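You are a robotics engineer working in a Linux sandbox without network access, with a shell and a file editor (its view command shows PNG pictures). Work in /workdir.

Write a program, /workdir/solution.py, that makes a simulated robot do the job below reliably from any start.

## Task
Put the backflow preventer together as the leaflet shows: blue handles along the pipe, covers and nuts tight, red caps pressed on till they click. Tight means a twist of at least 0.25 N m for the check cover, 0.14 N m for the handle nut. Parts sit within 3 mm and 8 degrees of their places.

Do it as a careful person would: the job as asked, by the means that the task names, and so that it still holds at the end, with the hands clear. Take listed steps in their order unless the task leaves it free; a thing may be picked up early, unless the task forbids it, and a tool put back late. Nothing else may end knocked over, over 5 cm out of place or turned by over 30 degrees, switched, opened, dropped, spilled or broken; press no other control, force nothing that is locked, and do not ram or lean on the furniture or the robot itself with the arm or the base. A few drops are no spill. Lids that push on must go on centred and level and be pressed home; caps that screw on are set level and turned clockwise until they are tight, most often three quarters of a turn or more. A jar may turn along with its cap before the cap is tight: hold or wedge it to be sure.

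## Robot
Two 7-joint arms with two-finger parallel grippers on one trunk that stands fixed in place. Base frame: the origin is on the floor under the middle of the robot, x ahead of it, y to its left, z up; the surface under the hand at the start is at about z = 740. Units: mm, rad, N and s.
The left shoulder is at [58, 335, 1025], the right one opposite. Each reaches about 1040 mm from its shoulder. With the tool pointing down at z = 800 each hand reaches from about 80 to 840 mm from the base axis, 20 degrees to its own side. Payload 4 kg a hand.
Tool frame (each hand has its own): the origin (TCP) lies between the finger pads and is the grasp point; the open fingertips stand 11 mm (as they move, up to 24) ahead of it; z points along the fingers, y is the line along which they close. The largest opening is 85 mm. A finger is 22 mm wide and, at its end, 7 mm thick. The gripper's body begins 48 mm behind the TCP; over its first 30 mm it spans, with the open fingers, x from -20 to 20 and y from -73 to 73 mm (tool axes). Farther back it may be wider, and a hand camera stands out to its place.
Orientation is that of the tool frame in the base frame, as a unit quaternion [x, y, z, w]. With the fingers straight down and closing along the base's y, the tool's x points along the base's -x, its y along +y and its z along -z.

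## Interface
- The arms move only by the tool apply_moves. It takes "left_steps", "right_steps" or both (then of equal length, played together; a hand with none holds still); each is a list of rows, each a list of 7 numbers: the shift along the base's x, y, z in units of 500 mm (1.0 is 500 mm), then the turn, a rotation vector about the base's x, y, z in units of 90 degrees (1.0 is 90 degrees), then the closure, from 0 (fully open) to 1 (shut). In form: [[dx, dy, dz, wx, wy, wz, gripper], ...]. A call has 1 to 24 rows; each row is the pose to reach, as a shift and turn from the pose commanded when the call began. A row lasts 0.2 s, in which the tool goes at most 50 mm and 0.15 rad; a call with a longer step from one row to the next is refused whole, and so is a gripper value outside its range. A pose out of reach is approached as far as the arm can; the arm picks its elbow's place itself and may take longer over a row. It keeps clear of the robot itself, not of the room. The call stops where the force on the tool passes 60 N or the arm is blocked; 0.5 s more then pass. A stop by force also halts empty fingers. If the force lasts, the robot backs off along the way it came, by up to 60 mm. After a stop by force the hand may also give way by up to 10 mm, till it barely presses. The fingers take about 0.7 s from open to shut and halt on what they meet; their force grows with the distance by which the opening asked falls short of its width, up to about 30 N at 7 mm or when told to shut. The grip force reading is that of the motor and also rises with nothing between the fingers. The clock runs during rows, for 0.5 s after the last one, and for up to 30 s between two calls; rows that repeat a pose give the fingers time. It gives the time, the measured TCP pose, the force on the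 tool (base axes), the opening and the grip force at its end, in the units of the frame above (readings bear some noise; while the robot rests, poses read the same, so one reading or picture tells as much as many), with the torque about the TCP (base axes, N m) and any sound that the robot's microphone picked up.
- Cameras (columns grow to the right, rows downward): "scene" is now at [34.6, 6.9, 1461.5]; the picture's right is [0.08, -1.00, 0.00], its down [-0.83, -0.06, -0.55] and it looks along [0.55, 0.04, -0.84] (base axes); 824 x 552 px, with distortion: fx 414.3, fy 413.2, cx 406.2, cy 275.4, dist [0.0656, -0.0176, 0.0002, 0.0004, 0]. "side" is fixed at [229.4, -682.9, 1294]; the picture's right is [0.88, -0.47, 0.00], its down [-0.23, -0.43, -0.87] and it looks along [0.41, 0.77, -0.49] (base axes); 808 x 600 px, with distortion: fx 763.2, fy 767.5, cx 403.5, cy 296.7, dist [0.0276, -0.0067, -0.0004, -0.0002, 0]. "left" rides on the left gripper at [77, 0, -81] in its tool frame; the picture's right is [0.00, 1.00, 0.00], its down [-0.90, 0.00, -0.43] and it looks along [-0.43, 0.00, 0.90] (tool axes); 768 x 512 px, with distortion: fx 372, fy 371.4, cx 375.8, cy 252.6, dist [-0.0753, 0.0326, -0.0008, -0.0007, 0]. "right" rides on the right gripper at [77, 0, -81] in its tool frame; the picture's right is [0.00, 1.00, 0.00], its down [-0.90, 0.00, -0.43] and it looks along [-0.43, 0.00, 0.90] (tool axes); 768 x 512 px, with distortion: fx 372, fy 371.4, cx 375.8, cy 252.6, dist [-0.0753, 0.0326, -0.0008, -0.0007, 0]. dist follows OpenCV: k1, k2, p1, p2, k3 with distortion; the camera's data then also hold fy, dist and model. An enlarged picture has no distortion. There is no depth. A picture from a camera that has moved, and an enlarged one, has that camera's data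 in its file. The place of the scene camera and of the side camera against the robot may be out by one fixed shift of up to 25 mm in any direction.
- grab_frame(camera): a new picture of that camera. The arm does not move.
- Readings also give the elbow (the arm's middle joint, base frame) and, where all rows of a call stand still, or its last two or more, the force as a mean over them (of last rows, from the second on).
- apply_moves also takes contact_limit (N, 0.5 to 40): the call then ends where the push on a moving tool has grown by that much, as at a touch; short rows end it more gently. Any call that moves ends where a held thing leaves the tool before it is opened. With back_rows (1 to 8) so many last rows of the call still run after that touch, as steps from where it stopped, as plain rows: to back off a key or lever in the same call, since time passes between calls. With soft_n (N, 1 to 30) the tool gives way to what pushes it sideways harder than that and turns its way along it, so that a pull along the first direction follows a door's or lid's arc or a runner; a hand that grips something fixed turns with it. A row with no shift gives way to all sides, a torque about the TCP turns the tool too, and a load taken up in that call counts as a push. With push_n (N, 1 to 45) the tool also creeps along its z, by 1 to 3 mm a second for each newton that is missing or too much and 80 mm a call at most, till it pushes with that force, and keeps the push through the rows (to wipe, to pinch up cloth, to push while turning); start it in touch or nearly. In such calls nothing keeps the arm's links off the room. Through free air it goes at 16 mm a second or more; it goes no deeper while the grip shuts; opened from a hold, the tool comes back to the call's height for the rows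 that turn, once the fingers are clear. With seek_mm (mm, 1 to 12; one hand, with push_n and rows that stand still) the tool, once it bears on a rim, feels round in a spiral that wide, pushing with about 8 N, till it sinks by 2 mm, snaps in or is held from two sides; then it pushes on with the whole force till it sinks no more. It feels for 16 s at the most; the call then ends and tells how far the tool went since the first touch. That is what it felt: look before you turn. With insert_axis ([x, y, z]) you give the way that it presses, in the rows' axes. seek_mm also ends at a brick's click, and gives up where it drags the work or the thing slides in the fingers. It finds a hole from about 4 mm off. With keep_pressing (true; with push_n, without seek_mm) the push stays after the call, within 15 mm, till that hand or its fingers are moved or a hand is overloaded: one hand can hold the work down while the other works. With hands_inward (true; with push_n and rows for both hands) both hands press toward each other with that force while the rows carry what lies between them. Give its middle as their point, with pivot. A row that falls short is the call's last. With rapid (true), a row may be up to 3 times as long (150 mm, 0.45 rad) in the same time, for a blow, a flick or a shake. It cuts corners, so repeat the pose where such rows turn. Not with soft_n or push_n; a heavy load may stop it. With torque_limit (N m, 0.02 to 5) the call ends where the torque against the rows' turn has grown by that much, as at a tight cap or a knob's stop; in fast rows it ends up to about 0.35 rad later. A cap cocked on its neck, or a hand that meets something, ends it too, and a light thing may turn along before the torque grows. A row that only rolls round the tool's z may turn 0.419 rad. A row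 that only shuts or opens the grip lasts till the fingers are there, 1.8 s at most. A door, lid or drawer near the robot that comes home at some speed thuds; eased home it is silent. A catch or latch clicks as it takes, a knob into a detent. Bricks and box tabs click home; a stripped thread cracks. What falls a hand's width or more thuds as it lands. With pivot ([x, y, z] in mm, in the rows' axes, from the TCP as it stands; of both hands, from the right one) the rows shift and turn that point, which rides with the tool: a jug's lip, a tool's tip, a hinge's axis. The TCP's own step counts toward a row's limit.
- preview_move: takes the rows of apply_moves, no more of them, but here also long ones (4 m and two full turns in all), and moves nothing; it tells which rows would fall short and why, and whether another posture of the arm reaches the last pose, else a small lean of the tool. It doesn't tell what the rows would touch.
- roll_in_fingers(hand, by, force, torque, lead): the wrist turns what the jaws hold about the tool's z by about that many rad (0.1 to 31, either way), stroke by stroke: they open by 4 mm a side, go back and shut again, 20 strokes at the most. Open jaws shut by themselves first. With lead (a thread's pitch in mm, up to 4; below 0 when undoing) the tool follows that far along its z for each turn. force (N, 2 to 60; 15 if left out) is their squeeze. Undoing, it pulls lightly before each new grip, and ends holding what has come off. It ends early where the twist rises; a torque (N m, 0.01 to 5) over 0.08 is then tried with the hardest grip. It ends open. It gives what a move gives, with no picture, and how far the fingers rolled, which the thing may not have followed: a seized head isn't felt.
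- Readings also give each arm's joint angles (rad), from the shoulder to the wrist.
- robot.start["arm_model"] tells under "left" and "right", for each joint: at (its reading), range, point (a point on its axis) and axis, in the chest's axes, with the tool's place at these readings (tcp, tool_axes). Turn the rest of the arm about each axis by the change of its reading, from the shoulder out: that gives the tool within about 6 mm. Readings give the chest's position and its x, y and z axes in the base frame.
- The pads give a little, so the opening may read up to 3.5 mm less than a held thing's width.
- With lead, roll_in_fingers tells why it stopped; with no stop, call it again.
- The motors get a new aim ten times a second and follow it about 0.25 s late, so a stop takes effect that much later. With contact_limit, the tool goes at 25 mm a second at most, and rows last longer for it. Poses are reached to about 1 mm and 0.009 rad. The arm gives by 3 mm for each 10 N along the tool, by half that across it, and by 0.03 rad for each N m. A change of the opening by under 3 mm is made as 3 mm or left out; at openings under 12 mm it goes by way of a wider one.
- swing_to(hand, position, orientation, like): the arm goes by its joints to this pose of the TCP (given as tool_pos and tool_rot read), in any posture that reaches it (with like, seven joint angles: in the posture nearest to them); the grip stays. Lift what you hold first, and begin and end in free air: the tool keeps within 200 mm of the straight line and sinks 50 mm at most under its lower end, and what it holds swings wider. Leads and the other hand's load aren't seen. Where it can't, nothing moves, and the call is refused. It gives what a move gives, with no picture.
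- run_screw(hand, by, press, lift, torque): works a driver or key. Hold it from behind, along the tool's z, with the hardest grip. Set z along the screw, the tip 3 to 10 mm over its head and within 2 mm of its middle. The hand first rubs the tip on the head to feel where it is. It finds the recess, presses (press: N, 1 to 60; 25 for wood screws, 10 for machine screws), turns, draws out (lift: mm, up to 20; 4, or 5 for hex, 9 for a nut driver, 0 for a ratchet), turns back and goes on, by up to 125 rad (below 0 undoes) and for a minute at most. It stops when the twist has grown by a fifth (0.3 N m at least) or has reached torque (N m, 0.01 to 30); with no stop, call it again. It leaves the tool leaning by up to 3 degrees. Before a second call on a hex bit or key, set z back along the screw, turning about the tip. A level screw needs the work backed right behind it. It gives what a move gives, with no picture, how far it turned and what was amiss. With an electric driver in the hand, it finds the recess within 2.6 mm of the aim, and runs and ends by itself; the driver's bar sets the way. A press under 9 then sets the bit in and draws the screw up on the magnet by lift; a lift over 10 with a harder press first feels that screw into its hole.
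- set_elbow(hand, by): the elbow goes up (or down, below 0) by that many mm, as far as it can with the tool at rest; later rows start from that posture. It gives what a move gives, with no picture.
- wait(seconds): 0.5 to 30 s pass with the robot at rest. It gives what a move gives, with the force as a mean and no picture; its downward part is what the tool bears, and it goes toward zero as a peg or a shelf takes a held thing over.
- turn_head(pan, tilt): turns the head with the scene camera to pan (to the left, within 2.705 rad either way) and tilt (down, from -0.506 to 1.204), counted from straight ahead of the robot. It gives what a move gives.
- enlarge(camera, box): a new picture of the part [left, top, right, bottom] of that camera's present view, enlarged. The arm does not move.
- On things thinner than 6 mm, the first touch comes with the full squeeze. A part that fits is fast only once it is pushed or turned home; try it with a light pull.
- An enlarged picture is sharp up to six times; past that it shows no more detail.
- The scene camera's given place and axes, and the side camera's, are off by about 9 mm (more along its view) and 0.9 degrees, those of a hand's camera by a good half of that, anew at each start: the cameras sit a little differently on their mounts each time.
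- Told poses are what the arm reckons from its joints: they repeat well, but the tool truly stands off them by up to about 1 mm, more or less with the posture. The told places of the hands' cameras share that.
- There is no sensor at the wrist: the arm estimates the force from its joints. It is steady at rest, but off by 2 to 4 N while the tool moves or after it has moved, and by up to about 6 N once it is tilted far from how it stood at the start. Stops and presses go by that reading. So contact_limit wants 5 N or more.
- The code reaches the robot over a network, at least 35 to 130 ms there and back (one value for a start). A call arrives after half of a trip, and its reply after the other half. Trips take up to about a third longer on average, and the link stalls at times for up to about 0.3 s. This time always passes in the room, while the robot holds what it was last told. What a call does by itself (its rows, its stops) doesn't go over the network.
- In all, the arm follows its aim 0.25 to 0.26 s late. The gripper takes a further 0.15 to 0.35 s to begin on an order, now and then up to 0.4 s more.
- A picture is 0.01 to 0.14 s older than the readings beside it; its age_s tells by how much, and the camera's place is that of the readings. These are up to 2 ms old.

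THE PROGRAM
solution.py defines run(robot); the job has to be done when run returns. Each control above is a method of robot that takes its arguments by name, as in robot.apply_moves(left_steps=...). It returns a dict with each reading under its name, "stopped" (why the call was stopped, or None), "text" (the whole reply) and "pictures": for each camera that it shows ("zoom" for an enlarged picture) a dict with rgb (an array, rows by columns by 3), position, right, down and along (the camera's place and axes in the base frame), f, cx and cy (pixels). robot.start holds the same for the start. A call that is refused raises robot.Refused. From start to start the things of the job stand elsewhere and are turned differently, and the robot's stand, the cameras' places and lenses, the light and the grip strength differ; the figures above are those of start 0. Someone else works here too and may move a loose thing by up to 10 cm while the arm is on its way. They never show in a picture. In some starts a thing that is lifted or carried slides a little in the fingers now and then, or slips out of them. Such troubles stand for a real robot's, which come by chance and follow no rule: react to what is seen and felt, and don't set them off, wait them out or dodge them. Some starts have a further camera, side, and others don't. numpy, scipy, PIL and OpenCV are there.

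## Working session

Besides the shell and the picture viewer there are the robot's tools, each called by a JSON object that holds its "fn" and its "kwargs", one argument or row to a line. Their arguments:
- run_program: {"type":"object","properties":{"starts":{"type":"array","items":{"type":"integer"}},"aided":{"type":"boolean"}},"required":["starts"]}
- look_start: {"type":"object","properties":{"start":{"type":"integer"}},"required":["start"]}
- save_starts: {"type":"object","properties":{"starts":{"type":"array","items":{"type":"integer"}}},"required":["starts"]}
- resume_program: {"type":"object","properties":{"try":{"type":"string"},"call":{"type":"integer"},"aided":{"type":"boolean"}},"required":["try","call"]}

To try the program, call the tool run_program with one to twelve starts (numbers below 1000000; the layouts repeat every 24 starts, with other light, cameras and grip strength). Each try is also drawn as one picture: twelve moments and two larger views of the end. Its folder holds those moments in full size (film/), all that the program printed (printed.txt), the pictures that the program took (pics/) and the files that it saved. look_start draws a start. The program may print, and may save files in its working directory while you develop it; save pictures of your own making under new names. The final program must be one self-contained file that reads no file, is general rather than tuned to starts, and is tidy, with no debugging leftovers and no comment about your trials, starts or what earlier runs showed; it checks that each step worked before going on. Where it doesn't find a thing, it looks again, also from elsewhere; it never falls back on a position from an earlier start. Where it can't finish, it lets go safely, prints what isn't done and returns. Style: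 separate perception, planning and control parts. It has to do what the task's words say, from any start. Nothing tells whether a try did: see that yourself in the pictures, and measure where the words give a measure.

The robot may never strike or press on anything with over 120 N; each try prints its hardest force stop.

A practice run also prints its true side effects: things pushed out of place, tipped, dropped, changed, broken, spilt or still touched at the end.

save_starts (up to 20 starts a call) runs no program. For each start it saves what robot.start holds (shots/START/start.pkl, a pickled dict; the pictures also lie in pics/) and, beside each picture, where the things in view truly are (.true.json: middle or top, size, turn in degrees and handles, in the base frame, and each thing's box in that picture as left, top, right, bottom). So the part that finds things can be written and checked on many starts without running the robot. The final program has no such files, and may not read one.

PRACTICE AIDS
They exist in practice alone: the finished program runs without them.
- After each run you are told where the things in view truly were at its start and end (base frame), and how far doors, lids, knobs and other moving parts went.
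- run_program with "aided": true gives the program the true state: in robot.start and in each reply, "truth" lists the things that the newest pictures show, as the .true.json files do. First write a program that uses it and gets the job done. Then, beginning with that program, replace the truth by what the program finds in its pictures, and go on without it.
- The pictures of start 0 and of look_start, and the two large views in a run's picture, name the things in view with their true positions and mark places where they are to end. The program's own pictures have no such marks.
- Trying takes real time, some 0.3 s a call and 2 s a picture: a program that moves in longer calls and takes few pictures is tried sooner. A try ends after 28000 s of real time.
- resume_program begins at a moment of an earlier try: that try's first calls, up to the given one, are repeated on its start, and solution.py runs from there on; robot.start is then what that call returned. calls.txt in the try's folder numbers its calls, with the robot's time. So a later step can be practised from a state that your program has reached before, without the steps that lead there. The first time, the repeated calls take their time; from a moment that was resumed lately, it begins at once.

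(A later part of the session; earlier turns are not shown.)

{"fn": "run_program", "kwargs": {
  "starts": [0,16]
}}

```text
start 0: the program crashed; ended at 18 s after 11 calls; force stops 0; side effects: bp body is still touched; picture: runs/008_start0/film.png
truly, at the start (base frame, mm): backflow preventer middle [610.0, 91.0, 785.0], turned -29.0 degrees; check seat middle [568.0, 498.0, 764.0], turned 109.0 degrees; check poppet middle [516.0, 315.0, 763.0], turned 71.0 degrees; check spring middle [434.0, 358.0, 756.0], turned 89.0 degrees; cover gasket middle [665.0, 330.0, 761.0], turned -90.0 degrees; tee handle middle [669.0, 538.0, 752.0], turned -149.0 degrees; check seat middle [595.0, -150.0, 765.0], turned -90.0 degrees; check poppet middle [595.0, -220.0, 776.0], turned -90.0 degrees; check spring middle [478.0, -208.0, 756.0], turned -13.0 degrees; cover gasket middle [665.0, -150.0, 761.0], turned -90.0 degrees; tee handle middle [810.0, -99.0, 752.0], turned 104.0 degrees; check cover middle [665.0, 405.0, 768.0], turned -90.0 degrees; handle nut middle [730.0, 480.0, 760.0], turned -90.0 degrees; test cock cap middle [738.0, 320.0, 757.0], turned -106.0 degrees; check cover middle [665.0, -225.0, 769.0], turned -90.0 degrees; handle nut middle [730.0, -300.0, 761.0], turned -90.0 degrees
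truly, at the end (base frame, mm): backflow preventer middle [540.0, 84.0, 785.0], turned -19.0 degrees; check seat middle [568.0, 498.0, 764.0], turned 109.0 degrees; check poppet middle [516.0, 315.0, 763.0], turned 71.0 degrees; check spring middle [434.0, 358.0, 756.0], turned 89.0 degrees; cover gasket middle [665.0, 330.0, 761.0], turned -90.0 degrees; tee handle middle [669.0, 538.0, 752.0], turned -149.0 degrees; check seat middle [595.0, -150.0, 765.0], turned -90.0 degrees; check poppet middle [595.0, -220.0, 776.0], turned -90.0 degrees; check spring middle [478.0, -208.0, 756.0], turned -13.0 degrees; cover gasket middle [665.0, -150.0, 761.0], turned -90.0 degrees; tee handle middle [810.0, -99.0, 752.0], turned 104.0 degrees; check cover middle [665.0, 405.0, 768.0], turned -90.0 degrees; handle nut middle [730.0, 480.0, 760.0], turned -90.0 degrees; test cock cap middle [738.0, 320.0, 757.0], turned -106.0 degrees; check cover middle [665.0, -225.0, 769.0], turned -90.0 degrees; handle nut middle [730.0, -300.0, 761.0], turned -90.0 degrees
Traceback (most recent call last):
  File "solution.py", line 363, in run
    L.move(pose([450,60,840],tool_rot(yaw+np.radians(20))),step=15);
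    ~~~~~~^^^^^^^^^^^^^^^^^^^^^^^^^^^^^^^^^^^^^^^^^^^^^^^^^^^^^^^^^
  File "solution.py", line 318, in move
    raise Setback(reply["stopped"] or "a pose was out of reach")
<run_path>.Setback: stopped in row 9 (left hand): the held thing left the tool; the commanded pose is now the measured one

start 16: the program crashed; ended at 26 s after 14 calls; force stops 0; side effects: none; picture: runs/008_start16/film.png
truly, at the start (base frame, mm): backflow preventer middle [670.0, -11.0, 785.0], turned 155.0 degrees; check seat middle [409.0, 224.0, 755.0], turned -106.0 degrees; check poppet middle [603.0, 140.0, 750.0], turned -18.0 degrees; check spring middle [587.0, 455.0, 747.0], turned 7.0 degrees; cover gasket middle [665.0, 230.0, 761.0], turned -90.0 degrees; tee handle middle [730.0, 235.0, 754.0], turned 108.0 degrees; check seat middle [603.0, -221.0, 765.0], turned -32.0 degrees; check poppet middle [595.0, -320.0, 776.0], turned -90.0 degrees; check spring middle [536.0, -407.0, 756.0], turned 176.0 degrees; cover gasket middle [665.0, -250.0, 761.0], turned -90.0 degrees; tee handle middle [791.0, -417.0, 755.0], turned 0.0 degrees; check cover middle [665.0, 305.0, 768.0], turned -90.0 degrees; handle nut middle [730.0, 380.0, 760.0], turned -90.0 degrees; test cock cap middle [720.0, 442.0, 748.0], turned 32.0 degrees; check cover middle [665.0, -325.0, 769.0], turned -90.0 degrees; handle nut middle [730.0, -400.0, 761.0], turned -90.0 degrees
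truly, at the end (base frame, mm): backflow preventer middle [670.0, -11.0, 785.0], turned 155.0 degrees; check seat middle [409.0, 224.0, 755.0], turned -106.0 degrees; check poppet middle [603.0, 140.0, 750.0], turned -18.0 degrees; check spring middle [587.0, 455.0, 747.0], turned 7.0 degrees; cover gasket middle [665.0, 230.0, 761.0], turned -90.0 degrees; tee handle middle [730.0, 235.0, 754.0], turned 108.0 degrees; check seat middle [603.0, -221.0, 765.0], turned -32.0 degrees; check poppet middle [595.0, -320.0, 776.0], turned -90.0 degrees; check spring middle [536.0, -407.0, 756.0], turned 176.0 degrees; cover gasket middle [665.0, -250.0, 761.0], turned -90.0 degrees; tee handle middle [791.0, -417.0, 755.0], turned 0.0 degrees; check cover middle [665.0, 305.0, 768.0], turned -90.0 degrees; handle nut middle [730.0, 380.0, 760.0], turned -90.0 degrees; test cock cap middle [720.0, 442.0, 748.0], turned 32.0 degrees; check cover middle [665.0, -325.0, 769.0], turned -90.0 degrees; handle nut middle [730.0, -400.0, 761.0], turned -90.0 degrees
Traceback (most recent call last):
  File "solution.py", line 376, in run
    L.move(pose([520,300,830],tool_rot(np.pi,[0,-1.3,0]))); say('twist',L.twist,L.reach.twist(L.pose)); shot(link,'side',tag='hand')
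    ~~~~~~^^^^^^^^^^^^^^^^^^^^^^^^^^^^^^^^^^^^^^^^^^^^^^^^
  File "solution.py", line 318, in move
    raise Setback(reply["stopped"] or "a pose was out of reach")
<run_path>.Setback: a pose was out of reach
```

```bash
cd /workdir; cat runs/008*/say.txt | cut -c1-300
```

```text
twist -2.674 -2.9335289522891723 2.48 2.745309217076604
  .1 2.2 apply {'right_steps': 8} [449.1, -350.3, 999.6] F[0.0, 0.7, 2.0] T-0.06 o85.2/0.0 q3,6,7 [-0.7, 1.2, 3.0]
  .2 5.0 apply {'left_steps': 11} [608.8, 90.9, 899.6] F[-0.5, 0.3, -0.5] T0.08 o72.4/0.1 q3,6,7 [-0.4, 1.3, 1.4]
  .5 9.5 apply {'contact_limit': 8, 'left_steps': 19} [608.6, 91.1, 824.8] F[-0.6, -1.1, 2.1] T0.23 o72.4/0.1 q3,6,7 [-0.4, 1.1, 1.4]
  .6 11.6 apply {'left_steps': 2} [609.0, 90.8, 825.2] F[-1.9, -0.4, 1.1] T0.05 o54.3/29.1 q3,6,7 [-0.4, 1.1, 1.4]
  .8 13.7 apply {'left_steps': 7} [609.2, 90.7, 825.4] F[6.6, -4.9, -19.0] T0.05 o54.3/29.9 q3,6,7 [-0.4, 1.1, 1.4]
  .9 15.3 wait {'seconds': 1}
  .11 18.3 apply {'left_steps': 13} [491.1, 65.0, 844.2] F[-2.2, 0.9, -0.2] T-0.04 o0.0/23.6 q3,6,7 [-0.4, 0.9, 1.0] stopped in row 9 (left hand): the held thing left the tool; the commanded pose is now the measured one
twist -2.532 -2.6533517664585675 2.452 2.90638844622902
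  .1 2.4 apply {'left_steps': 9} [576.9, 131.0, 836.2] F[0.5, 0.5, -1.1] T-0.21 o85.1/0.0 q3,6,7 [-0.2, 0.7, 2.0]
twist -2.016 -2.1842137869316565
  .3 5.5 apply {'left_steps': 12} [600.7, 106.3, 844.1] F[1.2, 0.5, -1.2] T0.01 o85.1/0.1 q3,6,7 [0.1, 1.2, 1.1]
twist -1.091 -1.0323634560270962
  .5 9.3 apply {'left_steps': 16} [611.3, 140.4, 850.0] F[0.9, -0.2, -1.8] T-0.03 o85.1/0.0 q3,6,7 [0.4, 1.1, -0.2]
twist 0.162 0.4078907556949238
  .7 12.0 apply {'left_steps': 10} [590.2, 454.8, 837.6] F[0.6, -0.1, -1.2] T0.0 o85.1/0.0 q3,6,7 [0.3, 1.0, 0.6]
twist -0.606 -0.36905122349778735
  .9 15.6 apply {'left_steps': 15} [586.1, 438.0, 845.6] F[0.4, 0.6, -1.6] T-0.24 o85.1/0.0 q3,6,7 [-0.0, 0.9, 1.7]
twist -1.733 -1.739736454634532
  .11 17.9 apply {'left_steps': 8} [567.6, 435.4, 833.6] F[0.9, 0.9, -1.4] T-0.08 o85.1/0.0 q3,6,7 [-0.1, 0.6, 2.1]
twist -2.135 -2.2292669812095545
  .13 22.7 apply {'left_steps': 21} [520.6, 300.1, 899.9] F[0.4, 1.2, -1.4] T-0.36 o85.1/0.0 q3,6,7 [0.4, 1.0, 0.2]
  .14 25.7 apply {'left_steps': 13} [520.1, 300.1, 855.5] F[-1.9, 0.8, 1.5] T-0.39 o85.1/0.1 q3,6,7 [-0.7, -1.0, 0.6] left hand out of reach, approached as far as the arm can: row 8 (row 8: joint 4 at its end (1 is at the shoulder); short by 7.0 mm and 0.122 rad)
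```

```bash
cd /workdir && ls && cat src/00_dev.py src/10_geometry.py
```

```text
ba0.py
camtool.py
dev.py
e1.py
e2.py
e3.py
e4.py
e5.py
fitbody.py
fitparts.py
mont.py
ortho.py
pics
runs
shots
solution.py
src
start0
tmp
xl2.py
xlib.py
import time, pickle, json
LOG=[]
def say(*a): print(*a,file=open('say.txt','a'))
def trace(link,control,arguments,reply):
    link.n=getattr(link,'n',0)+1
    r=link.readings
    if 'left_tool_pos' not in reply: return
    hs=[h for h in ('left','right') if h+'_steps' in arguments or arguments.get('hand')==h]
    extra=[l[:260] for l in reply['text'].split('\n') if not l.startswith(('left_','right_','chest','head pan','time')) and 'joints allow' not in l]
    opt={k:(len(v) if k.endswith('steps') else (np.round(v,2).tolist() if not isinstance(v,str) else v)) for k,v in arguments.items()}
    say('  .%d'%link.n,r['time'],control[:5],opt,*['%s F%s T%s o%s/%s q3,6,7 %s'%(r[h+'_tool_pos'],r[h+'_wrist_force'],r[h+'_torque'][2],r[h+'_opening'],r[h+'_finger_force'],[round(r[h+'_joint angles'][k],1) for k in (2,5,6)]) for h in hs],*extra)
import itertools
from dataclasses import dataclass

import cv2
import numpy as np
from scipy.spatial.transform import Rotation

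# ======================================================================================
# Geometry. Lengths are in mm, angles in rad; a pose is a 4 x 4 matrix.
# ======================================================================================

X, Y, UP = np.eye(3)


def unit(v):
    return v / np.maximum(np.linalg.norm(v, axis=-1, keepdims=True), 1e-12)


def length(v):
    return float(np.linalg.norm(v))


def turn(rotvec):
    return cv2.Rodrigues(np.asarray(rotvec, float))[0]


def rotvec_of(rot):
    return Rotation.from_matrix(rot).as_rotvec()


def angle_between(a, b):
    return float(np.arctan2(length(np.cross(a, b)), np.dot(a, b)))


def swing(a, b):
    """The shortest rotation that takes direction a to direction b."""
    axis = np.cross(a, b)
    if length(axis) < 1e-9:
        axis = np.cross(a, X if abs(a[0]) < 0.9 else Y)
    return turn(unit(axis) * angle_between(a, b))


def wrap(angle, period=2 * np.pi):
    return (angle + period / 2) % period - period / 2


def heading(v):
    return float(np.arctan2(v[1], v[0]))


def level(angle):
    """The horizontal direction with this heading."""
    return np.array([np.cos(angle), np.sin(angle), 0.0])


def pose(position=(0, 0, 0), rot=np.eye(3)):
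    matrix = np.eye(4)
    matrix[:3, :3], matrix[:3, 3] = rot, position
    return matrix


def inverse(p):
    return pose(-p[:3, :3].T @ p[:3, 3], p[:3, :3].T)


def apply(p, points):
    return np.asarray(points, float) @ p[:3, :3].T + p[:3, 3]


def shifted(p, by):
    return pose(p[:3, 3] + by, p[:3, :3])


def nudged(p, step):
    """The pose shifted by step[:3] and turned about its own origin by step[3:], in outer axes."""
    return pose(p[:3, 3] + step[:3], turn(step[3:]) @ p[:3, :3])


class Shape:
    """A solid made of convex four-sided faces, which can tell the edges that a camera sees of it."""

    def __init__(self, vertices, faces):
        self.vertices, self.faces = np.asarray(vertices, float), np.asarray(faces)
        corner = self.vertices[self.faces]
        self.normals = unit(np.cross(corner[:, 2] - corner[:, 0], corner[:, 3] - corner[:, 1]))
        ends = np.sort(np.stack([self.faces, np.roll(self.faces, -1, 1)], -1).reshape(-1, 2), 1)
        order = np.lexsort(ends.T)
        paired = np.flatnonzero((ends[order[1:]] == ends[order[:-1]]).all(1))
        self.edges = ends[order[paired]]
        self.sides = np.stack([order[paired], order[paired + 1]], 1) // 4
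        self.crease = (self.normals[self.sides[:, 0]] * self.normals[self.sides[:, 1]]).sum(1) < 0.88

    def __add__(self, other):
        return Shape(np.vstack([self.vertices, other.vertices]),
                     np.vstack([self.faces, other.faces + len(self.vertices)]))

    def at(self, position=(0, 0, 0), rot=np.eye(3)):
        return Shape(self.vertices @ rot.T + position, self.faces)

    def facing(self, eye):
        return ((eye - self.vertices[self.faces[:, 0]]) * self.normals).sum(1) > 0

    def hides(self, eye, points):
        """Which of the points lie behind the shape, seen from the eye."""
        front = self.facing(eye)
        corner = self.vertices[self.faces[front]] - eye
        normals, rays = self.normals[front], (points - eye).T.astype(np.float32)
        hidden = normals.astype(np.float32) @ rays < (normals * corner[:, 0]).sum(1)[:, None] - 0.05
        for k in range(4):
            hidden &= np.cross(corner[:, k], corner[:, (k + 1) % 4]).astype(np.float32) @ rays <= 0
        return hidden.any(0)

    def outline(self, eye, spacing):
        """Points along the creases and contours in sight, spaced by an angle of view.

        Gives each point's edge and its share of the way along that edge."""
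        front = self.facing(eye)[self.sides]
        shown = np.flatnonzero((front[:, 0] != front[:, 1]) | (self.crease & front.any(1)))
        ends = unit(self.vertices[self.edges[shown]] - eye)
        span = np.linalg.norm(ends[:, 1] - ends[:, 0], axis=1)
        total = np.cumsum(span)
        along = np.arange(spacing / 2, total[-1], spacing)
        index = np.searchsorted(total, along)
        edge, share = shown[index], 1 - (total[index] - along) / span[index]
        seen = ~self.hides(eye, self.on_edges(edge, share)[0])
        return edge[seen], share[seen]

    def on_edges(self, edge, share):
        a, b = self.vertices[self.edges[edge, 0]], self.vertices[self.edges[edge, 1]]
        return a + (b - a) * share[:, None], unit(b - a)


def lathe(profile, sides=24, phase=0.0):
    """The solid swept by a closed (radius, height) profile that runs outward at the bottom."""
    profile = np.asarray(profile, float)
    angle = phase + np.arange(sides) * 2 * np.pi / sides
    vertices = np.stack([np.outer(profile[:, 0], np.cos(angle)), np.outer(profile[:, 0], np.sin(angle)),
                         np.outer(profile[:, 1], np.ones(sides))], -1).reshape(-1, 3)
    ring = np.arange(len(vertices)).reshape(-1, sides)
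    ring[profile[:, 0] == 0] = ring[profile[:, 0] == 0, :1]
    upper = np.roll(ring, -1, 0)
    faces = np.stack([ring, np.roll(ring, -1, 1), np.roll(upper, -1, 1), upper], -1)
    return Shape(vertices, faces[profile[:, 0] + np.roll(profile[:, 0], -1) > 0].reshape(-1, 4))


def rod(radius, bottom, top, sides=24, phase=0.0, chamfer=0.0):
    crown = [(radius, top - chamfer), (radius - chamfer, top)] if chamfer else [(radius, top)]
    return lathe([(0, bottom), (radius, bottom), *crown, (0, top)], sides, phase)


def hexagon(flats, bottom, top, phase=0.0):
    return rod(flats / np.sqrt(3), bottom, top, 6, phase)


def block(low, high):
    return Shape(list(itertools.product(*zip(low, high))),
                 [(0, 1, 3, 2), (4, 6, 7, 5), (0, 4, 5, 1), (2, 3, 7, 6), (0, 2, 6, 4), (1, 5, 7, 3)])
```

```bash
cd /workdir && cat src/40_arm.py src/60_hand.py xl2.py e5.py
```

```text
# ======================================================================================
# Planning: what an arm can reach, and by which way
# ======================================================================================

DOWN = np.diag([-1.0, 1.0, -1.0])


def tool_rot(yaw, lean=(0, 0, 0)):
    """The tool turned by yaw from its resting orientation, then leant by a horizontal rotation vector."""
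    return turn(lean) @ turn(yaw * UP) @ DOWN


def yaw_and_lean(rot):
    lean = rotvec_of(swing(-UP, rot[:, 2])) if rot[2, 2] > -1 + 1e-10 else np.zeros(3)
    return heading((turn(-lean) @ rot @ DOWN)[:, 0]), lean


class Reach:
    """A shoulder-elbow-wrist model of one arm, with the elbow up."""

    def __init__(self, model, chest):
        point = np.array(model["point"])
        self.shoulder = point[1] + chest
        self.upper, self.fore = length(point[3] - point[1]), length(point[5] - point[3])
        self.hand = length(model["tcp"] - point[5])
        self.roll_sign = -np.sign(np.dot(model["axis"][6], np.array(model["tool_axes"])[2]))
        self.bend_limit = model["range"][5][1]

    def wrist(self, tool):
        return tool[:3, 3] - self.hand * tool[:3, 2]

    def azimuth(self, point):
        return heading(point - self.shoulder)

    def elbow(self, tool):
        line = self.wrist(tool) - self.shoulder
        span, along = length(line), unit(line)
        near = min((span ** 2 + self.upper ** 2 - self.fore ** 2) / (2 * span), self.upper)
        return self.shoulder + near * along + np.sqrt(self.upper ** 2 - near ** 2) * unit(UP - along[2] * along)

    def spare(self, tool):
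        """How far, in mm, the pose is from being out of reach; below zero if it is."""
        span = length(self.wrist(tool) - self.shoulder)
        bend = angle_between(self.wrist(tool) - self.elbow(tool), tool[:3, 2])
        return min(self.upper + self.fore - 12 - span, span - 270, (self.bend_limit - 0.08 - bend) * 200)

    def twist(self, tool):
        """The last joint's angle: zero with the camera on the far side, growing with yaw."""
        across = np.cross(level(self.azimuth(self.wrist(tool))), UP)
        hinge = np.cross(tool[:3, 2], unit(self.wrist(tool) - self.elbow(tool)))
        hinge = hinge * np.sign(hinge @ across) + 0.1 * across
        return float(np.arctan2(hinge @ tool[:3, 0], hinge @ tool[:3, 1])) * -1

    def way(self, start, goal, twist_now, step, turn_step):
        """Poses from start to goal that turn the way round which the last joint allows."""
        (yaw0, lean0), (yaw1, lean1) = yaw_and_lean(start[:3, :3]), yaw_and_lean(goal[:3, :3])
        by = wrap(yaw1 - yaw0)
        twist = twist_now + wrap(self.twist(start) - twist_now)
        swung = wrap(self.azimuth(self.wrist(goal)) - self.azimuth(self.wrist(start)))
        if abs(twist + by - swung) > np.pi + 0.15 * (abs(by) < 0.5):
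            by -= 2 * np.pi * np.sign(twist + by - swung)
        count = int(np.ceil(max(length(goal[:3, 3] - start[:3, 3]) / step,
                                np.hypot(by, length(lean1 - lean0)) / turn_step, 1)))
        return [pose(start[:3, 3] + (goal[:3, 3] - start[:3, 3]) * t,
                     tool_rot(yaw0 + by * t, lean0 + (lean1 - lean0) * t))
                for t in np.arange(1, count + 1) / count]


# ======================================================================================
# Control: one hand
# ======================================================================================

class Setback(Exception):
    """A step did not go as planned; it may be tried again."""


class Link:
    """The robot's controls, with its latest readings."""

    def __init__(self, robot):
        self.robot, self.readings = robot, robot.start

    def call(self, control, **arguments):
        try:
            reply = getattr(self.robot, control)(**arguments)
        except self.robot.Refused as refusal:
            raise Setback(f"{control} was refused: {refusal}") from refusal
        if "left_tool_pos" in reply:
            self.readings = reply
        trace(self, control, arguments, reply)  #DEV
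        return reply


class Hand:
    """Moves one arm and its gripper, and keeps track of the pose last commanded."""

    def __init__(self, link, side):
        self.link, self.side = link, side
        start = link.robot.start
        self.reach = Reach(start["arm_model"][side], np.array(start["chest position"]))
        self.aim, self.asked = self.pose, min(self.opening, 85.0)

    def reading(self, name):
        return np.array(self.link.readings[f"{self.side}_{name}"], float)

    @property
    def pose(self):
        return pose(self.reading("tool_pos"), Rotation.from_quat(self.reading("tool_rot")).as_matrix())

    @property
    def opening(self):
        return float(self.reading("opening"))

    @property
    def force(self):
        return self.reading("wrist_force")

    @property
    def twist(self):
        return self.reach.roll_sign * self.reading("joint angles")[6]

    def play(self, poses, **options):
        """Runs through the poses, in as few calls as may be. Gives the reply of the last call."""
        while True:
            rows = [np.r_[(p[:3, 3] - self.aim[:3, 3]) / 500,
                          rotvec_of(p[:3, :3] @ self.aim[:3, :3].T) / (np.pi / 2), 1 - self.asked / 85]
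                    for p in poses[:24]]
            count = next((k + 1 for k, row in enumerate(rows) if length(row[3:6]) > 1.7), len(rows))
            reply = self.link.call("apply_moves", **options,
                                   **{f"{self.side}_steps": [row.tolist() for row in rows[:count]]})
            self.aim, poses = poses[count - 1], poses[count:]
            if reply["stopped"] or "out of reach" in reply["text"] or {"push_n", "soft_n"} & set(options):
                self.aim = self.pose
                return reply
            if not poses:
                return reply

    def move(self, *goals, step=40.0, **options):
        """Moves through the goals in straight lines and comes to rest at the last."""
        poses, twist = [self.aim], self.twist
        for goal in goals:
            way = self.reach.way(poses[-1], goal, twist, step, 0.125)
            for p in way:
                twist += wrap(self.reach.twist(p) - twist)
            poses += way
        reply = self.play(poses[1:] + [goals[-1]] * 2, **options)
        if reply["stopped"] or "out of reach" in reply["text"]:
            raise Setback(reply["stopped"] or "a pose was out of reach")
        self.aim = nudged(self.aim, 0.3 * np.r_[self.pose[:3, 3] - self.aim[:3, 3],
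                                                rotvec_of(self.pose[:3, :3] @ self.aim[:3, :3].T)])

    def feel(self, by, limit=6.0, step=2.5):
        """Moves by this shift till something is touched. Tells whether it was."""
        count = min(int(np.ceil(length(by) / step)), 24)
        poses = [shifted(self.aim, np.asarray(by) * k / count) for k in range(1, count + 1)]
        return bool(self.play(poses, contact_limit=limit)["stopped"])

    def grip(self, opening):
        """Drives the fingers to this opening, and gives the one that they reach."""
        self.asked = float(np.clip(opening, 0, 85))
        self.play([self.aim] * 2)
        return self.opening
np.set_printoptions(precision=2, suppress=True, linewidth=160)
def shot(link,cam,box=None,tag=''):
    r=link.call('grab_frame',camera=cam) if box is None else link.call('enlarge',camera=cam,box=box)
    pic=r['pictures']['zoom' if box is not None else cam]
    LOG.append(dict(tag=tag,cam=cam,box=box,pic=pic,state={k:v for k,v in link.readings.items() if k not in ('pictures','text')}))
    return pic
def save(): pickle.dump(LOG,open('log.pkl','wb'))
def look(target,yaw,elev,dist):
    R=turn(yaw*UP)@turn(-Y*np.radians(elev-25.5))@DOWN
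    ax=R@np.array([-np.sin(np.radians(25.5)),0,np.cos(np.radians(25.5))])
    return pose(np.array(target,float)-ax*dist-R@[77.,0,-81],R)
def cbox(z,c=(376,253)):
    w,h=384/z,256/z
    return [int(c[0]-w),int(c[1]-h),int(c[0]+w),int(c[1]+h)]
def views(H,t,lst,tag,z=3.5):
    for yaw,el,d in lst:
        H.move(look(t,yaw,el,d)); say('twist',H.twist,H.reach.twist(H.pose)); shot(H.link,H.side,cbox(z),tag=tag)
def run(robot):
  try:
    link=Link(robot); L=Hand(link,'left'); R=Hand(link,'right')
    say('twist',L.twist,L.reach.twist(L.pose),R.twist,R.reach.twist(R.pose))
    key=round(robot.start['left_tool_pos'][0])
    if key==485:
        yaw=np.radians(-28.5)+np.pi/2
        R.move(pose([450,-350,1000],DOWN))
        L.asked=72
        L.move(pose([608.8,91.2,900],tool_rot(yaw))); shot(link,'left',tag='over'); shot(link,'left',[0,0,768,512],tag='over')
        L.feel(-75*UP,8,4)
        L.grip(0); shot(link,'left',tag='grip')
        L.move(shifted(L.aim,15*UP),step=3); link.call('wait',seconds=1); shot(link,'scene',[315, 160, 460, 300])
        L.move(pose([450,60,840],tool_rot(yaw+np.radians(20))),step=15); 
        L.move(shifted(L.aim,-15*UP),step=3); L.grip(72); L.move(shifted(L.aim,100*UP)); shot(link,'left')
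        L.grip(85)
        views(L,[738,320,757],[(3,25,190),(2,40,190),(1,55,200)],'cap')
        views(L,[669,538,752],[(1.5,35,190),(3,15,200),(4.5,35,200)],'handle')
        L.move(pose([450,250,1000],tool_rot(1.57))); R.move(pose([450,-150,900],tool_rot(-0.3)))
        for g in (85,17):
            L.grip(g); R.grip(g); shot(link,'side',tag='hand')
        R.move(pose([450,-150,900],tool_rot(-1.9))); shot(link,'side',tag='hand')
    elif key==439:
        views(L,[603,140,750],[(0.3,40,190),(1.5,40,200),(3.2,25,200)],'poppet')
        views(L,[587,455,747],[(3,25,190),(1.5,30,200),(0.8,40,190)],'spring')
        L.move(pose([520,300,900],tool_rot(np.pi)))
        L.move(pose([520,300,830],tool_rot(np.pi,[0,-1.3,0]))); say('twist',L.twist,L.reach.twist(L.pose)); shot(link,'side',tag='hand')
        L.move(pose([480,200,830],turn(-0.3*UP)@tool_rot(np.pi,[0,-1.3,0])))
        L.move(pose([480,200,860],tool_rot(2.0)))
        L.move(pose([420,250,830],tool_rot(np.pi,[0,0.55,0]))); shot(link,'side',tag='hand')
        L.move(pose([420,250,830],tool_rot(1.5,[0.55,0,0]))); say('twist',L.twist,L.reach.twist(L.pose))
        link.call('set_elbow',hand='left',by=100)
  finally: save()
```

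```bash
cd /workdir && cat dev.py fitbody.py fitparts.py mont.py camtool.py
```

```text
"""development helpers"""
import pickle, sys, glob, json, time
import numpy as np, cv2
from mont import mont
exec(open('/workdir/src/10_geometry.py').read())
np.set_printoptions(precision=2, suppress=True, linewidth=170)
class DView:
    def __init__(s,p,mount=np.zeros(6)):
        K=np.array([[p['f'],0,p['cx']],[0,p.get('fy',p['f']),p['cy']],[0,0,1]])
        s.rgb=p['rgb'] if 'dist' not in p else cv2.undistort(p['rgb'],K,np.array(p['dist']))
        s.f=np.array([K[0,0],K[1,1]]); s.c=K[:2,2]
        s.told=pose(p['position'],Rotation.from_matrix(np.c_[p['right'],p['down'],p['along']]).as_matrix())
        s.pose=s.told@nudged(np.eye(4),mount)
        s.img=cv2.GaussianBlur(s.rgb.astype(np.float32),(0,0),0.8)
    def px(s,q): return q[...,:2]/q[...,2:]*s.f+s.c
def peaks(view,uv,nrm,reach,K=4):
    tan=nrm[:,::-1]*[1,-1]
    off=np.arange(-reach-2,reach+3)
    prof=0
    for t in (-2,0,2):
        m=(uv[:,None]+off[None,:,None]*nrm[:,None]+t*tan[:,None]).astype(np.float32)
        prof=prof+cv2.remap(view.img,m[...,0],m[...,1],cv2.INTER_LINEAR,borderMode=cv2.BORDER_REPLICATE)/3
    g=np.linalg.norm(prof[:,2:]-prof[:,:-2],axis=2)/2
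    a,b,c=g[:,:-2],g[:,1:-1],g[:,2:]
    s=np.where((b>a)&(b>=c),b,0)
    pos=off[2:-2]+np.clip(0.5*(a-c)/np.minimum(a-2*b+c,-1e-6),-.5,.5)
    k=np.argsort(-s,1)[:,:K]
    return np.take_along_axis(pos,k,1),np.take_along_axis(s,k,1)
def draw(view,shape,T,scale=1,col=(0,255,0),spacing=5):
    im=cv2.resize(view.rgb[...,::-1],None,fx=scale,fy=scale,interpolation=cv2.INTER_CUBIC)
    M=inverse(view.pose)@T
    e,s=shape.outline(inverse(M)[:3,3],spacing/view.f[0]/scale)
    uv=(view.px(apply(M,shape.on_edges(e,s)[0]))+.5)*scale-.5
    for u in uv:
        if abs(u).max()<5000: cv2.circle(im,tuple(int(round(v*16)) for v in u),10,col,-1,cv2.LINE_AA,4)
    return im
def general_fit(views,build,place,x,prior,sched,spacing=6,x0=None,mask=None,verbose=True):
    """build(x)->Shape, place(x,i)->object-to-camera pose; prior = sigma of each parameter"""
    x=x.copy(); x0=x.copy() if x0 is None else x0
    for reach,sig in sched:
        sh=build(x); data=[]
        eps=np.minimum(prior*1e-2,1e-2)
        shapes=[build(x+np.eye(len(x))[k]*eps[k]) for k in range(len(x))]
        for i,v in enumerate(views):
            M=place(x,i); e,s=sh.outline(inverse(M)[:3,3],spacing/v.f[0])
            P,Tn=sh.on_edges(e,s); q=apply(M,P); uv=v.px(q)
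            ok=(q[:,2]>20)&(uv>5).all(1)&(uv<np.array(v.rgb.shape[1::-1])-6).all(1)
            if mask: ok&=mask(v,q)
            if ok.sum()<5: continue
            e,s,P,Tn,uv=e[ok],s[ok],P[ok],Tn[ok],uv[ok]
            t=unit(v.px(apply(M,P+Tn*.01))-uv); n=t[:,::-1]*[1,-1]
            J=np.stack([((v.px(apply(place(x+np.eye(len(x))[k]*eps[k],i),shapes[k].on_edges(e,s)[0] if shapes[k] is not sh else P))-uv)*n).sum(1)/eps[k] for k in range(len(x))],1)
            data.append((J,*peaks(v,uv,n,reach)))
        J,pos,st=[np.concatenate(a) for a in zip(*data)]
        st=st**2/(st**2+36); d=np.zeros(len(x))
        for sg in np.geomspace(reach/2,sig,8):
            r=pos-(J@d)[:,None]; w=st*np.exp(-r**2/2/sg**2); W=w.sum(1)
            tgt=(w*pos).sum(1)/(W+1e-9); c=W/(W+0.15)/sg**2/4
            H=J.T@(J*c[:,None])+np.diag(1/prior**2)
            d=np.linalg.solve(H,J.T@(c*tgt)+(x0-x)/prior**2)
        x+=d
        if verbose: print(reach,len(J),'match %.3f'%np.mean(np.max(st*np.exp(-r**2/2),1)))
    return x,np.sqrt(np.diag(np.linalg.inv(H)))
def nofinger(v,q):
    u=q[:,:2]/q[:,2:]*372+[376,253]
    return (u[:,1]<322)|(abs(u[:,0]-374)<120)
from dev import *
from functools import lru_cache
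L=pickle.load(open('runs/005_start0/log.pkl','rb'))
ids=[0,1,2,3,5,7,8,9,11,13,15,17,19,21,23,25,27,29,31]
V=[DView(L[i]['pic']) for i in ids]
P=dict(pl=160,pw=60,pt=8,cu=42,ct=81,cr=23,cb=18.3,cc=1.5,cf=55,su=132,st=89,sr=3.9,sch=1,sq=8,sqt=74,bt=64,br=10,pz=40,pr=15,hx=36,h0=104,h1=116,h2=148,h3=160,vr=19,ku=84,kv=-41,kt=66,kr=5,kc=1,kh=14,kht=54,khb=28,b0=80,b1=92,bR=17,lu=55,lv0=-57,lv1=-43,stub=5,oc=.3,cc2=1.5,stubz=40)
try: P.update(json.load(open('tmp/body.json')))
except Exception: pass
names=list(P)
AX=turn([0,np.pi/2,0])
@lru_cache(200)
def mk(vals):
    class p: pass
    for n,v in zip(names,vals): setattr(p,n,v)
    s=block((-p.pl,-p.pw,0),(p.pl,p.pw,p.pt))+block((-p.lu,p.lv0,p.pt-1),(p.lu,p.lv1,p.pt+.2))
    s+=rod(p.pr,-110,110).at((0,0,p.pz),AX)
    for k in (-1,1):
        s+=lathe([(0,21),(p.cr-7,21.5),(p.cr-3.5,24),(p.cr-1,28),(p.cr,33),(p.cr,p.ct-p.oc),(p.cr-p.oc,p.ct),(p.cb+p.cc,p.ct),(p.cb,p.ct-p.cc2),(p.cb,p.cf),(0,p.cf)],48).at((k*p.cu,0,0))
        s+=(rod(p.br,45,p.bt)+rod(p.sq/2**.5,p.bt-1,p.sqt,4,np.pi/4)+rod(p.sr,p.sqt-1,p.st,chamfer=p.sch)).at((k*p.su,0,0))
        s+=(hexagon(p.hx,p.h0,p.h1,np.pi/6)+hexagon(p.hx,p.h2,p.h3,np.pi/6)+rod(p.bR,p.b0,p.b1)+lathe([(0,112),(p.vr-2.8,112),(p.vr-1,118),(p.vr,124),(p.vr,132),(p.vr-1,138),(p.vr-2.8,144),(0,144)])).at((0,0,p.pz),turn([0,k*np.pi/2,0]))
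    for k in (-1,0,1):
        s+=(hexagon(p.kh,p.khb,p.kht,np.pi/6)+rod(p.kr,p.kht-1,p.kt,chamfer=p.kc)).at((k*p.ku,p.kv,0))
        s+=rod(p.stub,5,38,16).at((k*p.ku,0,p.stubz),turn([np.pi/2,0,0]))
    return s
n=len(names)
def build(x): return mk(tuple(x[:n]))
T0=pose([610,91,740],turn([0,0,np.radians(-29)]))
def cam(x,i): return nudged(V[i].told,x[n+12+6*i:n+18+6*i])@nudged(np.eye(4),x[n+6:n+12])
def place(x,i): return inverse(cam(x,i))@nudged(T0,x[n:n+6])
x0=np.r_[list(P.values()),np.zeros(12+6*len(V))]
x=x0.copy(); x[n+6:n+12]=[1,-.6,-2.5,*np.radians([.375,-.257,-.1])]
try: x[n:]=np.load('tmp/bodyx.npy')
except Exception: pass
prior=np.r_[np.full(n,2.),3,3,3,.002,.002,.02,5,5,5,.02,.02,.02,np.tile([.5,.5,.5,.001,.001,.001],len(V))]
prior[[names.index(k) for k in ('cu','ku','su')]]=0.01
if __name__=='__main__':
    sched=eval(sys.argv[1])
    x,sd=general_fit(V,build,place,x,prior,sched,x0=x0,mask=nofinger,spacing=9)
    print({k:round(float(v),2) for k,v in zip(names,x)}); print(x[n:n+3],np.degrees(x[n+3:n+6]),x[n+6:n+9],np.degrees(x[n+9:n+12]))
    print(np.c_[ids,x[n+12:].reshape(-1,6)*[1,1,1,57,57,57]])
    json.dump(dict(zip(names,x[:n])),open('tmp/body.json','w')); np.save('tmp/bodyx.npy',x[n:])
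    for i,v in enumerate(V): v.pose=cam(x,i)
    mont([(str(ids[i]),draw(V[i],build(x),nudged(T0,x[n:n+6]))) for i in (8,9,11,12,14,16)],'tmp/a.png',2,768)
from dev import *
from functools import lru_cache
mount=np.r_[0.45,-1.18,-2.93,np.radians([.26,-.13,-.11])]
L5=pickle.load(open('runs/005_start0/log.pkl','rb'))
def fitp(name,pics,T0,P,mk,fixed,sched,mount=mount,free=(3,3,2,.01,.01,.01),camsd=.5,zoom=None):
    V=[DView(p,mount) for p in pics]; names=list(P); n=len(P)
    @lru_cache(100)
    def b(vals): return mk(type('p',(),dict(zip(names,vals))))
    build=lambda x:b(tuple(x[:n]))
    cam=lambda x,i:nudged(V[i].pose,np.r_[x[n+6+3*i:n+9+3*i],0,0,0])
    place=lambda x,i:inverse(cam(x,i))@nudged(T0,x[n:n+6])
    x=np.r_[list(P.values()),np.zeros(6+3*len(V))]
    prior=np.r_[np.full(n,.01),free,np.full(3*len(V),camsd)]
    x,_=general_fit(V,build,place,x,prior,[(30,6),(16,3),(10,2)],spacing=4,verbose=False,x0=x.copy())
    prior[:n]=[.01 if k in fixed else 1. for k in names]
    x0=x.copy(); x0[n:]=0
    x,_=general_fit(V,build,place,x,prior,sched,spacing=4,verbose=False,x0=x0)
    print(name,{k:round(float(v),2) for k,v in zip(names,x)},nudged(T0,x[n:n+6])[:3,3])
    out=[]
    for i,v in enumerate(V):
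        v.pose=cam(x,i); T=nudged(T0,x[n:n+6]); im=draw(v,build(x),T,spacing=6)
        c=v.px(apply(inverse(v.pose)@T,build(x).vertices)); lo,hi=c.min(0),c.max(0); m=(lo+hi)/2; r=max((hi-lo)[1],(hi-lo)[0]/1.5)*.58
        out.append((name,cv2.warpAffine(im,np.array([[1,0,-m[0]+1.5*r],[0,1,-m[1]+r]])*(150/r),(450,300),flags=cv2.INTER_CUBIC)))
    return out
S=[(8,2),(6,1.5),(5,1),(4,1)]
pic=lambda ids:[L5[i]['pic'] for i in ids]
o=[]
o+=fitp('seat',pic([32,33,34]),pose([595,-150,748.5]),dict(r=18,h=31,ri=15,c=1.2,bc=1,f=4,hr=9,hc=1),lambda p:lathe([(p.hr,0),(p.r-p.bc,0),(p.r,p.bc),(p.r,p.h),(p.ri+p.c,p.h),(p.ri,p.h-p.c),(p.ri,p.f),(p.hr+p.hc,p.f),(p.hr,p.f-p.hc)],48),[],S)
o+=fitp('gasket',pic([41,42,43]),pose([665,-150,758.5]),dict(r=22.5,h=4,ri=18.5,c=.5),lambda p:lathe([(p.ri,0),(p.r,0),(p.r,p.h),(p.ri+p.c,p.h),(p.ri,p.h-p.c)],48),[],S)
o+=fitp('cover',pic([44,45,46]),pose([665,-225,748.5],turn([0,0,-np.pi/2])),dict(r=27,h1=17,r2=20,h2=21.5,r3=13,h3=23,af=30,h=38),lambda p:lathe([(0,0),(p.r,0),(p.r,p.h1),(p.r2,p.h2),(p.r3,p.h3),(0,p.h3)],48)+hexagon(p.af,20,p.h,np.pi/6),['r3'],S,free=(3,3,2,.01,.01,.05))
o+=fitp('nut',pic([48,49]),pose([730,-300,757.5],turn([0,0,-np.pi/2])),dict(af=13,h=6.5,ri=4.3,pr=5,ph=8),lambda p:lathe([(p.ri,0),(p.ri+.3,0),(p.ri+.3,p.h+.01),(p.ri,p.h+.01)])+hexagon(p.af,0,p.h,np.pi/6)+rod(p.pr,-p.ph,0),[],S,free=(3,3,2,.01,.01,.05))
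Lp=pickle.load(open('runs/007_start16/log.pkl','rb'))
def poppet(p): return lathe([(0,0),(p.b-p.bc,0),(p.b,p.bc),(p.b,p.z0),(p.r-p.c,p.z0),(p.r,p.z0+p.c),(p.r,p.z1),(p.s,p.z1),(p.s,p.h-p.sc),(p.s-p.sc,p.h),(0,p.h)],48)
PP=dict(b=8,bc=1.5,z0=5,r=14.5,c=1,z1=10,s=4.2,h=46,sc=1)
o+=fitp('poppet',pic([35,36,37]),pose([595,-220,752.5]),PP,poppet,['b','bc','z0'],S)
pickle.dump(o,open('tmp/o.pkl','wb'))
mont(o,'tmp/a.png',4,450)
for f,h in (('006_start0','right'),('007_start0','left')):
  for l in pickle.load(open(f'runs/{f}/log.pkl','rb'))[:4]:
    if l['cam']!=h: continue
    M=inverse(pose(l['state'][h+'_tool_pos'],Rotation.from_quat(l['state'][h+'_tool_rot']).as_matrix()))@DView(l['pic']).told
    print(M[:3,3],np.degrees(np.arctan2(-M[0,2],M[2,2])))
import sys, cv2, numpy as np, glob
def mont(ims,out,cols=3,w=600):
    t=[]
    for i,im in enumerate(ims):
        lab=str(i)
        if isinstance(im,tuple): lab,im=im
        im=cv2.resize(im,(w,int(w*2/3)),interpolation=cv2.INTER_AREA).copy(); cv2.putText(im,lab,(4,18),0,0.6,(0,255,255),2); t.append(im)
    while len(t)%cols: t.append(np.zeros_like(t[0]))
    cv2.imwrite(out,np.vstack([np.hstack(t[i:i+cols]) for i in range(0,len(t),cols)]))
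if __name__=='__main__':
    fs=sys.argv[4:]
    mont([(f.split('/')[-1][:-4],cv2.imread(f)) for f in fs],sys.argv[1],int(sys.argv[2]),int(sys.argv[3]))
from dev import *
a=np.radians(25.5)
NOM=pose([77,0,-81],np.c_[[0,1,0],[-np.cos(a),0,-np.sin(a)],[-np.sin(a),0,np.cos(a)]])
def row(p,st,h):
    T=pose(st[h+'_tool_pos'],Rotation.from_quat(st[h+'_tool_rot']).as_matrix())
    C=pose(p['position'],Rotation.from_matrix(np.c_[p['right'],p['down'],p['along']]).as_matrix())
    T2=C@inverse(NOM)
    return np.r_[T[:3,3],T2[:3,3]-T[:3,3],np.degrees(rotvec_of(T2[:3,:3]@T[:3,:3].T)),st[h+'_joint angles'][6]]
L=pickle.load(open('runs/005_start0/log.pkl','rb'))
for i in list(range(0,14))+[20,22,26,27,30,33,34,39,40,48,49]: print(i,row(L[i]['pic'],L[i]['state'],'right'))
for l in pickle.load(open('runs/006_start0/log.pkl','rb'))[:3]: print(row(l['pic'],l['state'],'right'))
for s in range(8):
    d=pickle.load(open(f'shots/{s}/start.pkl','rb'))
    print(s,row(d['pictures']['left'],d,'left')[3:9],row(d['pictures']['right'],d,'right')[3:9])
```

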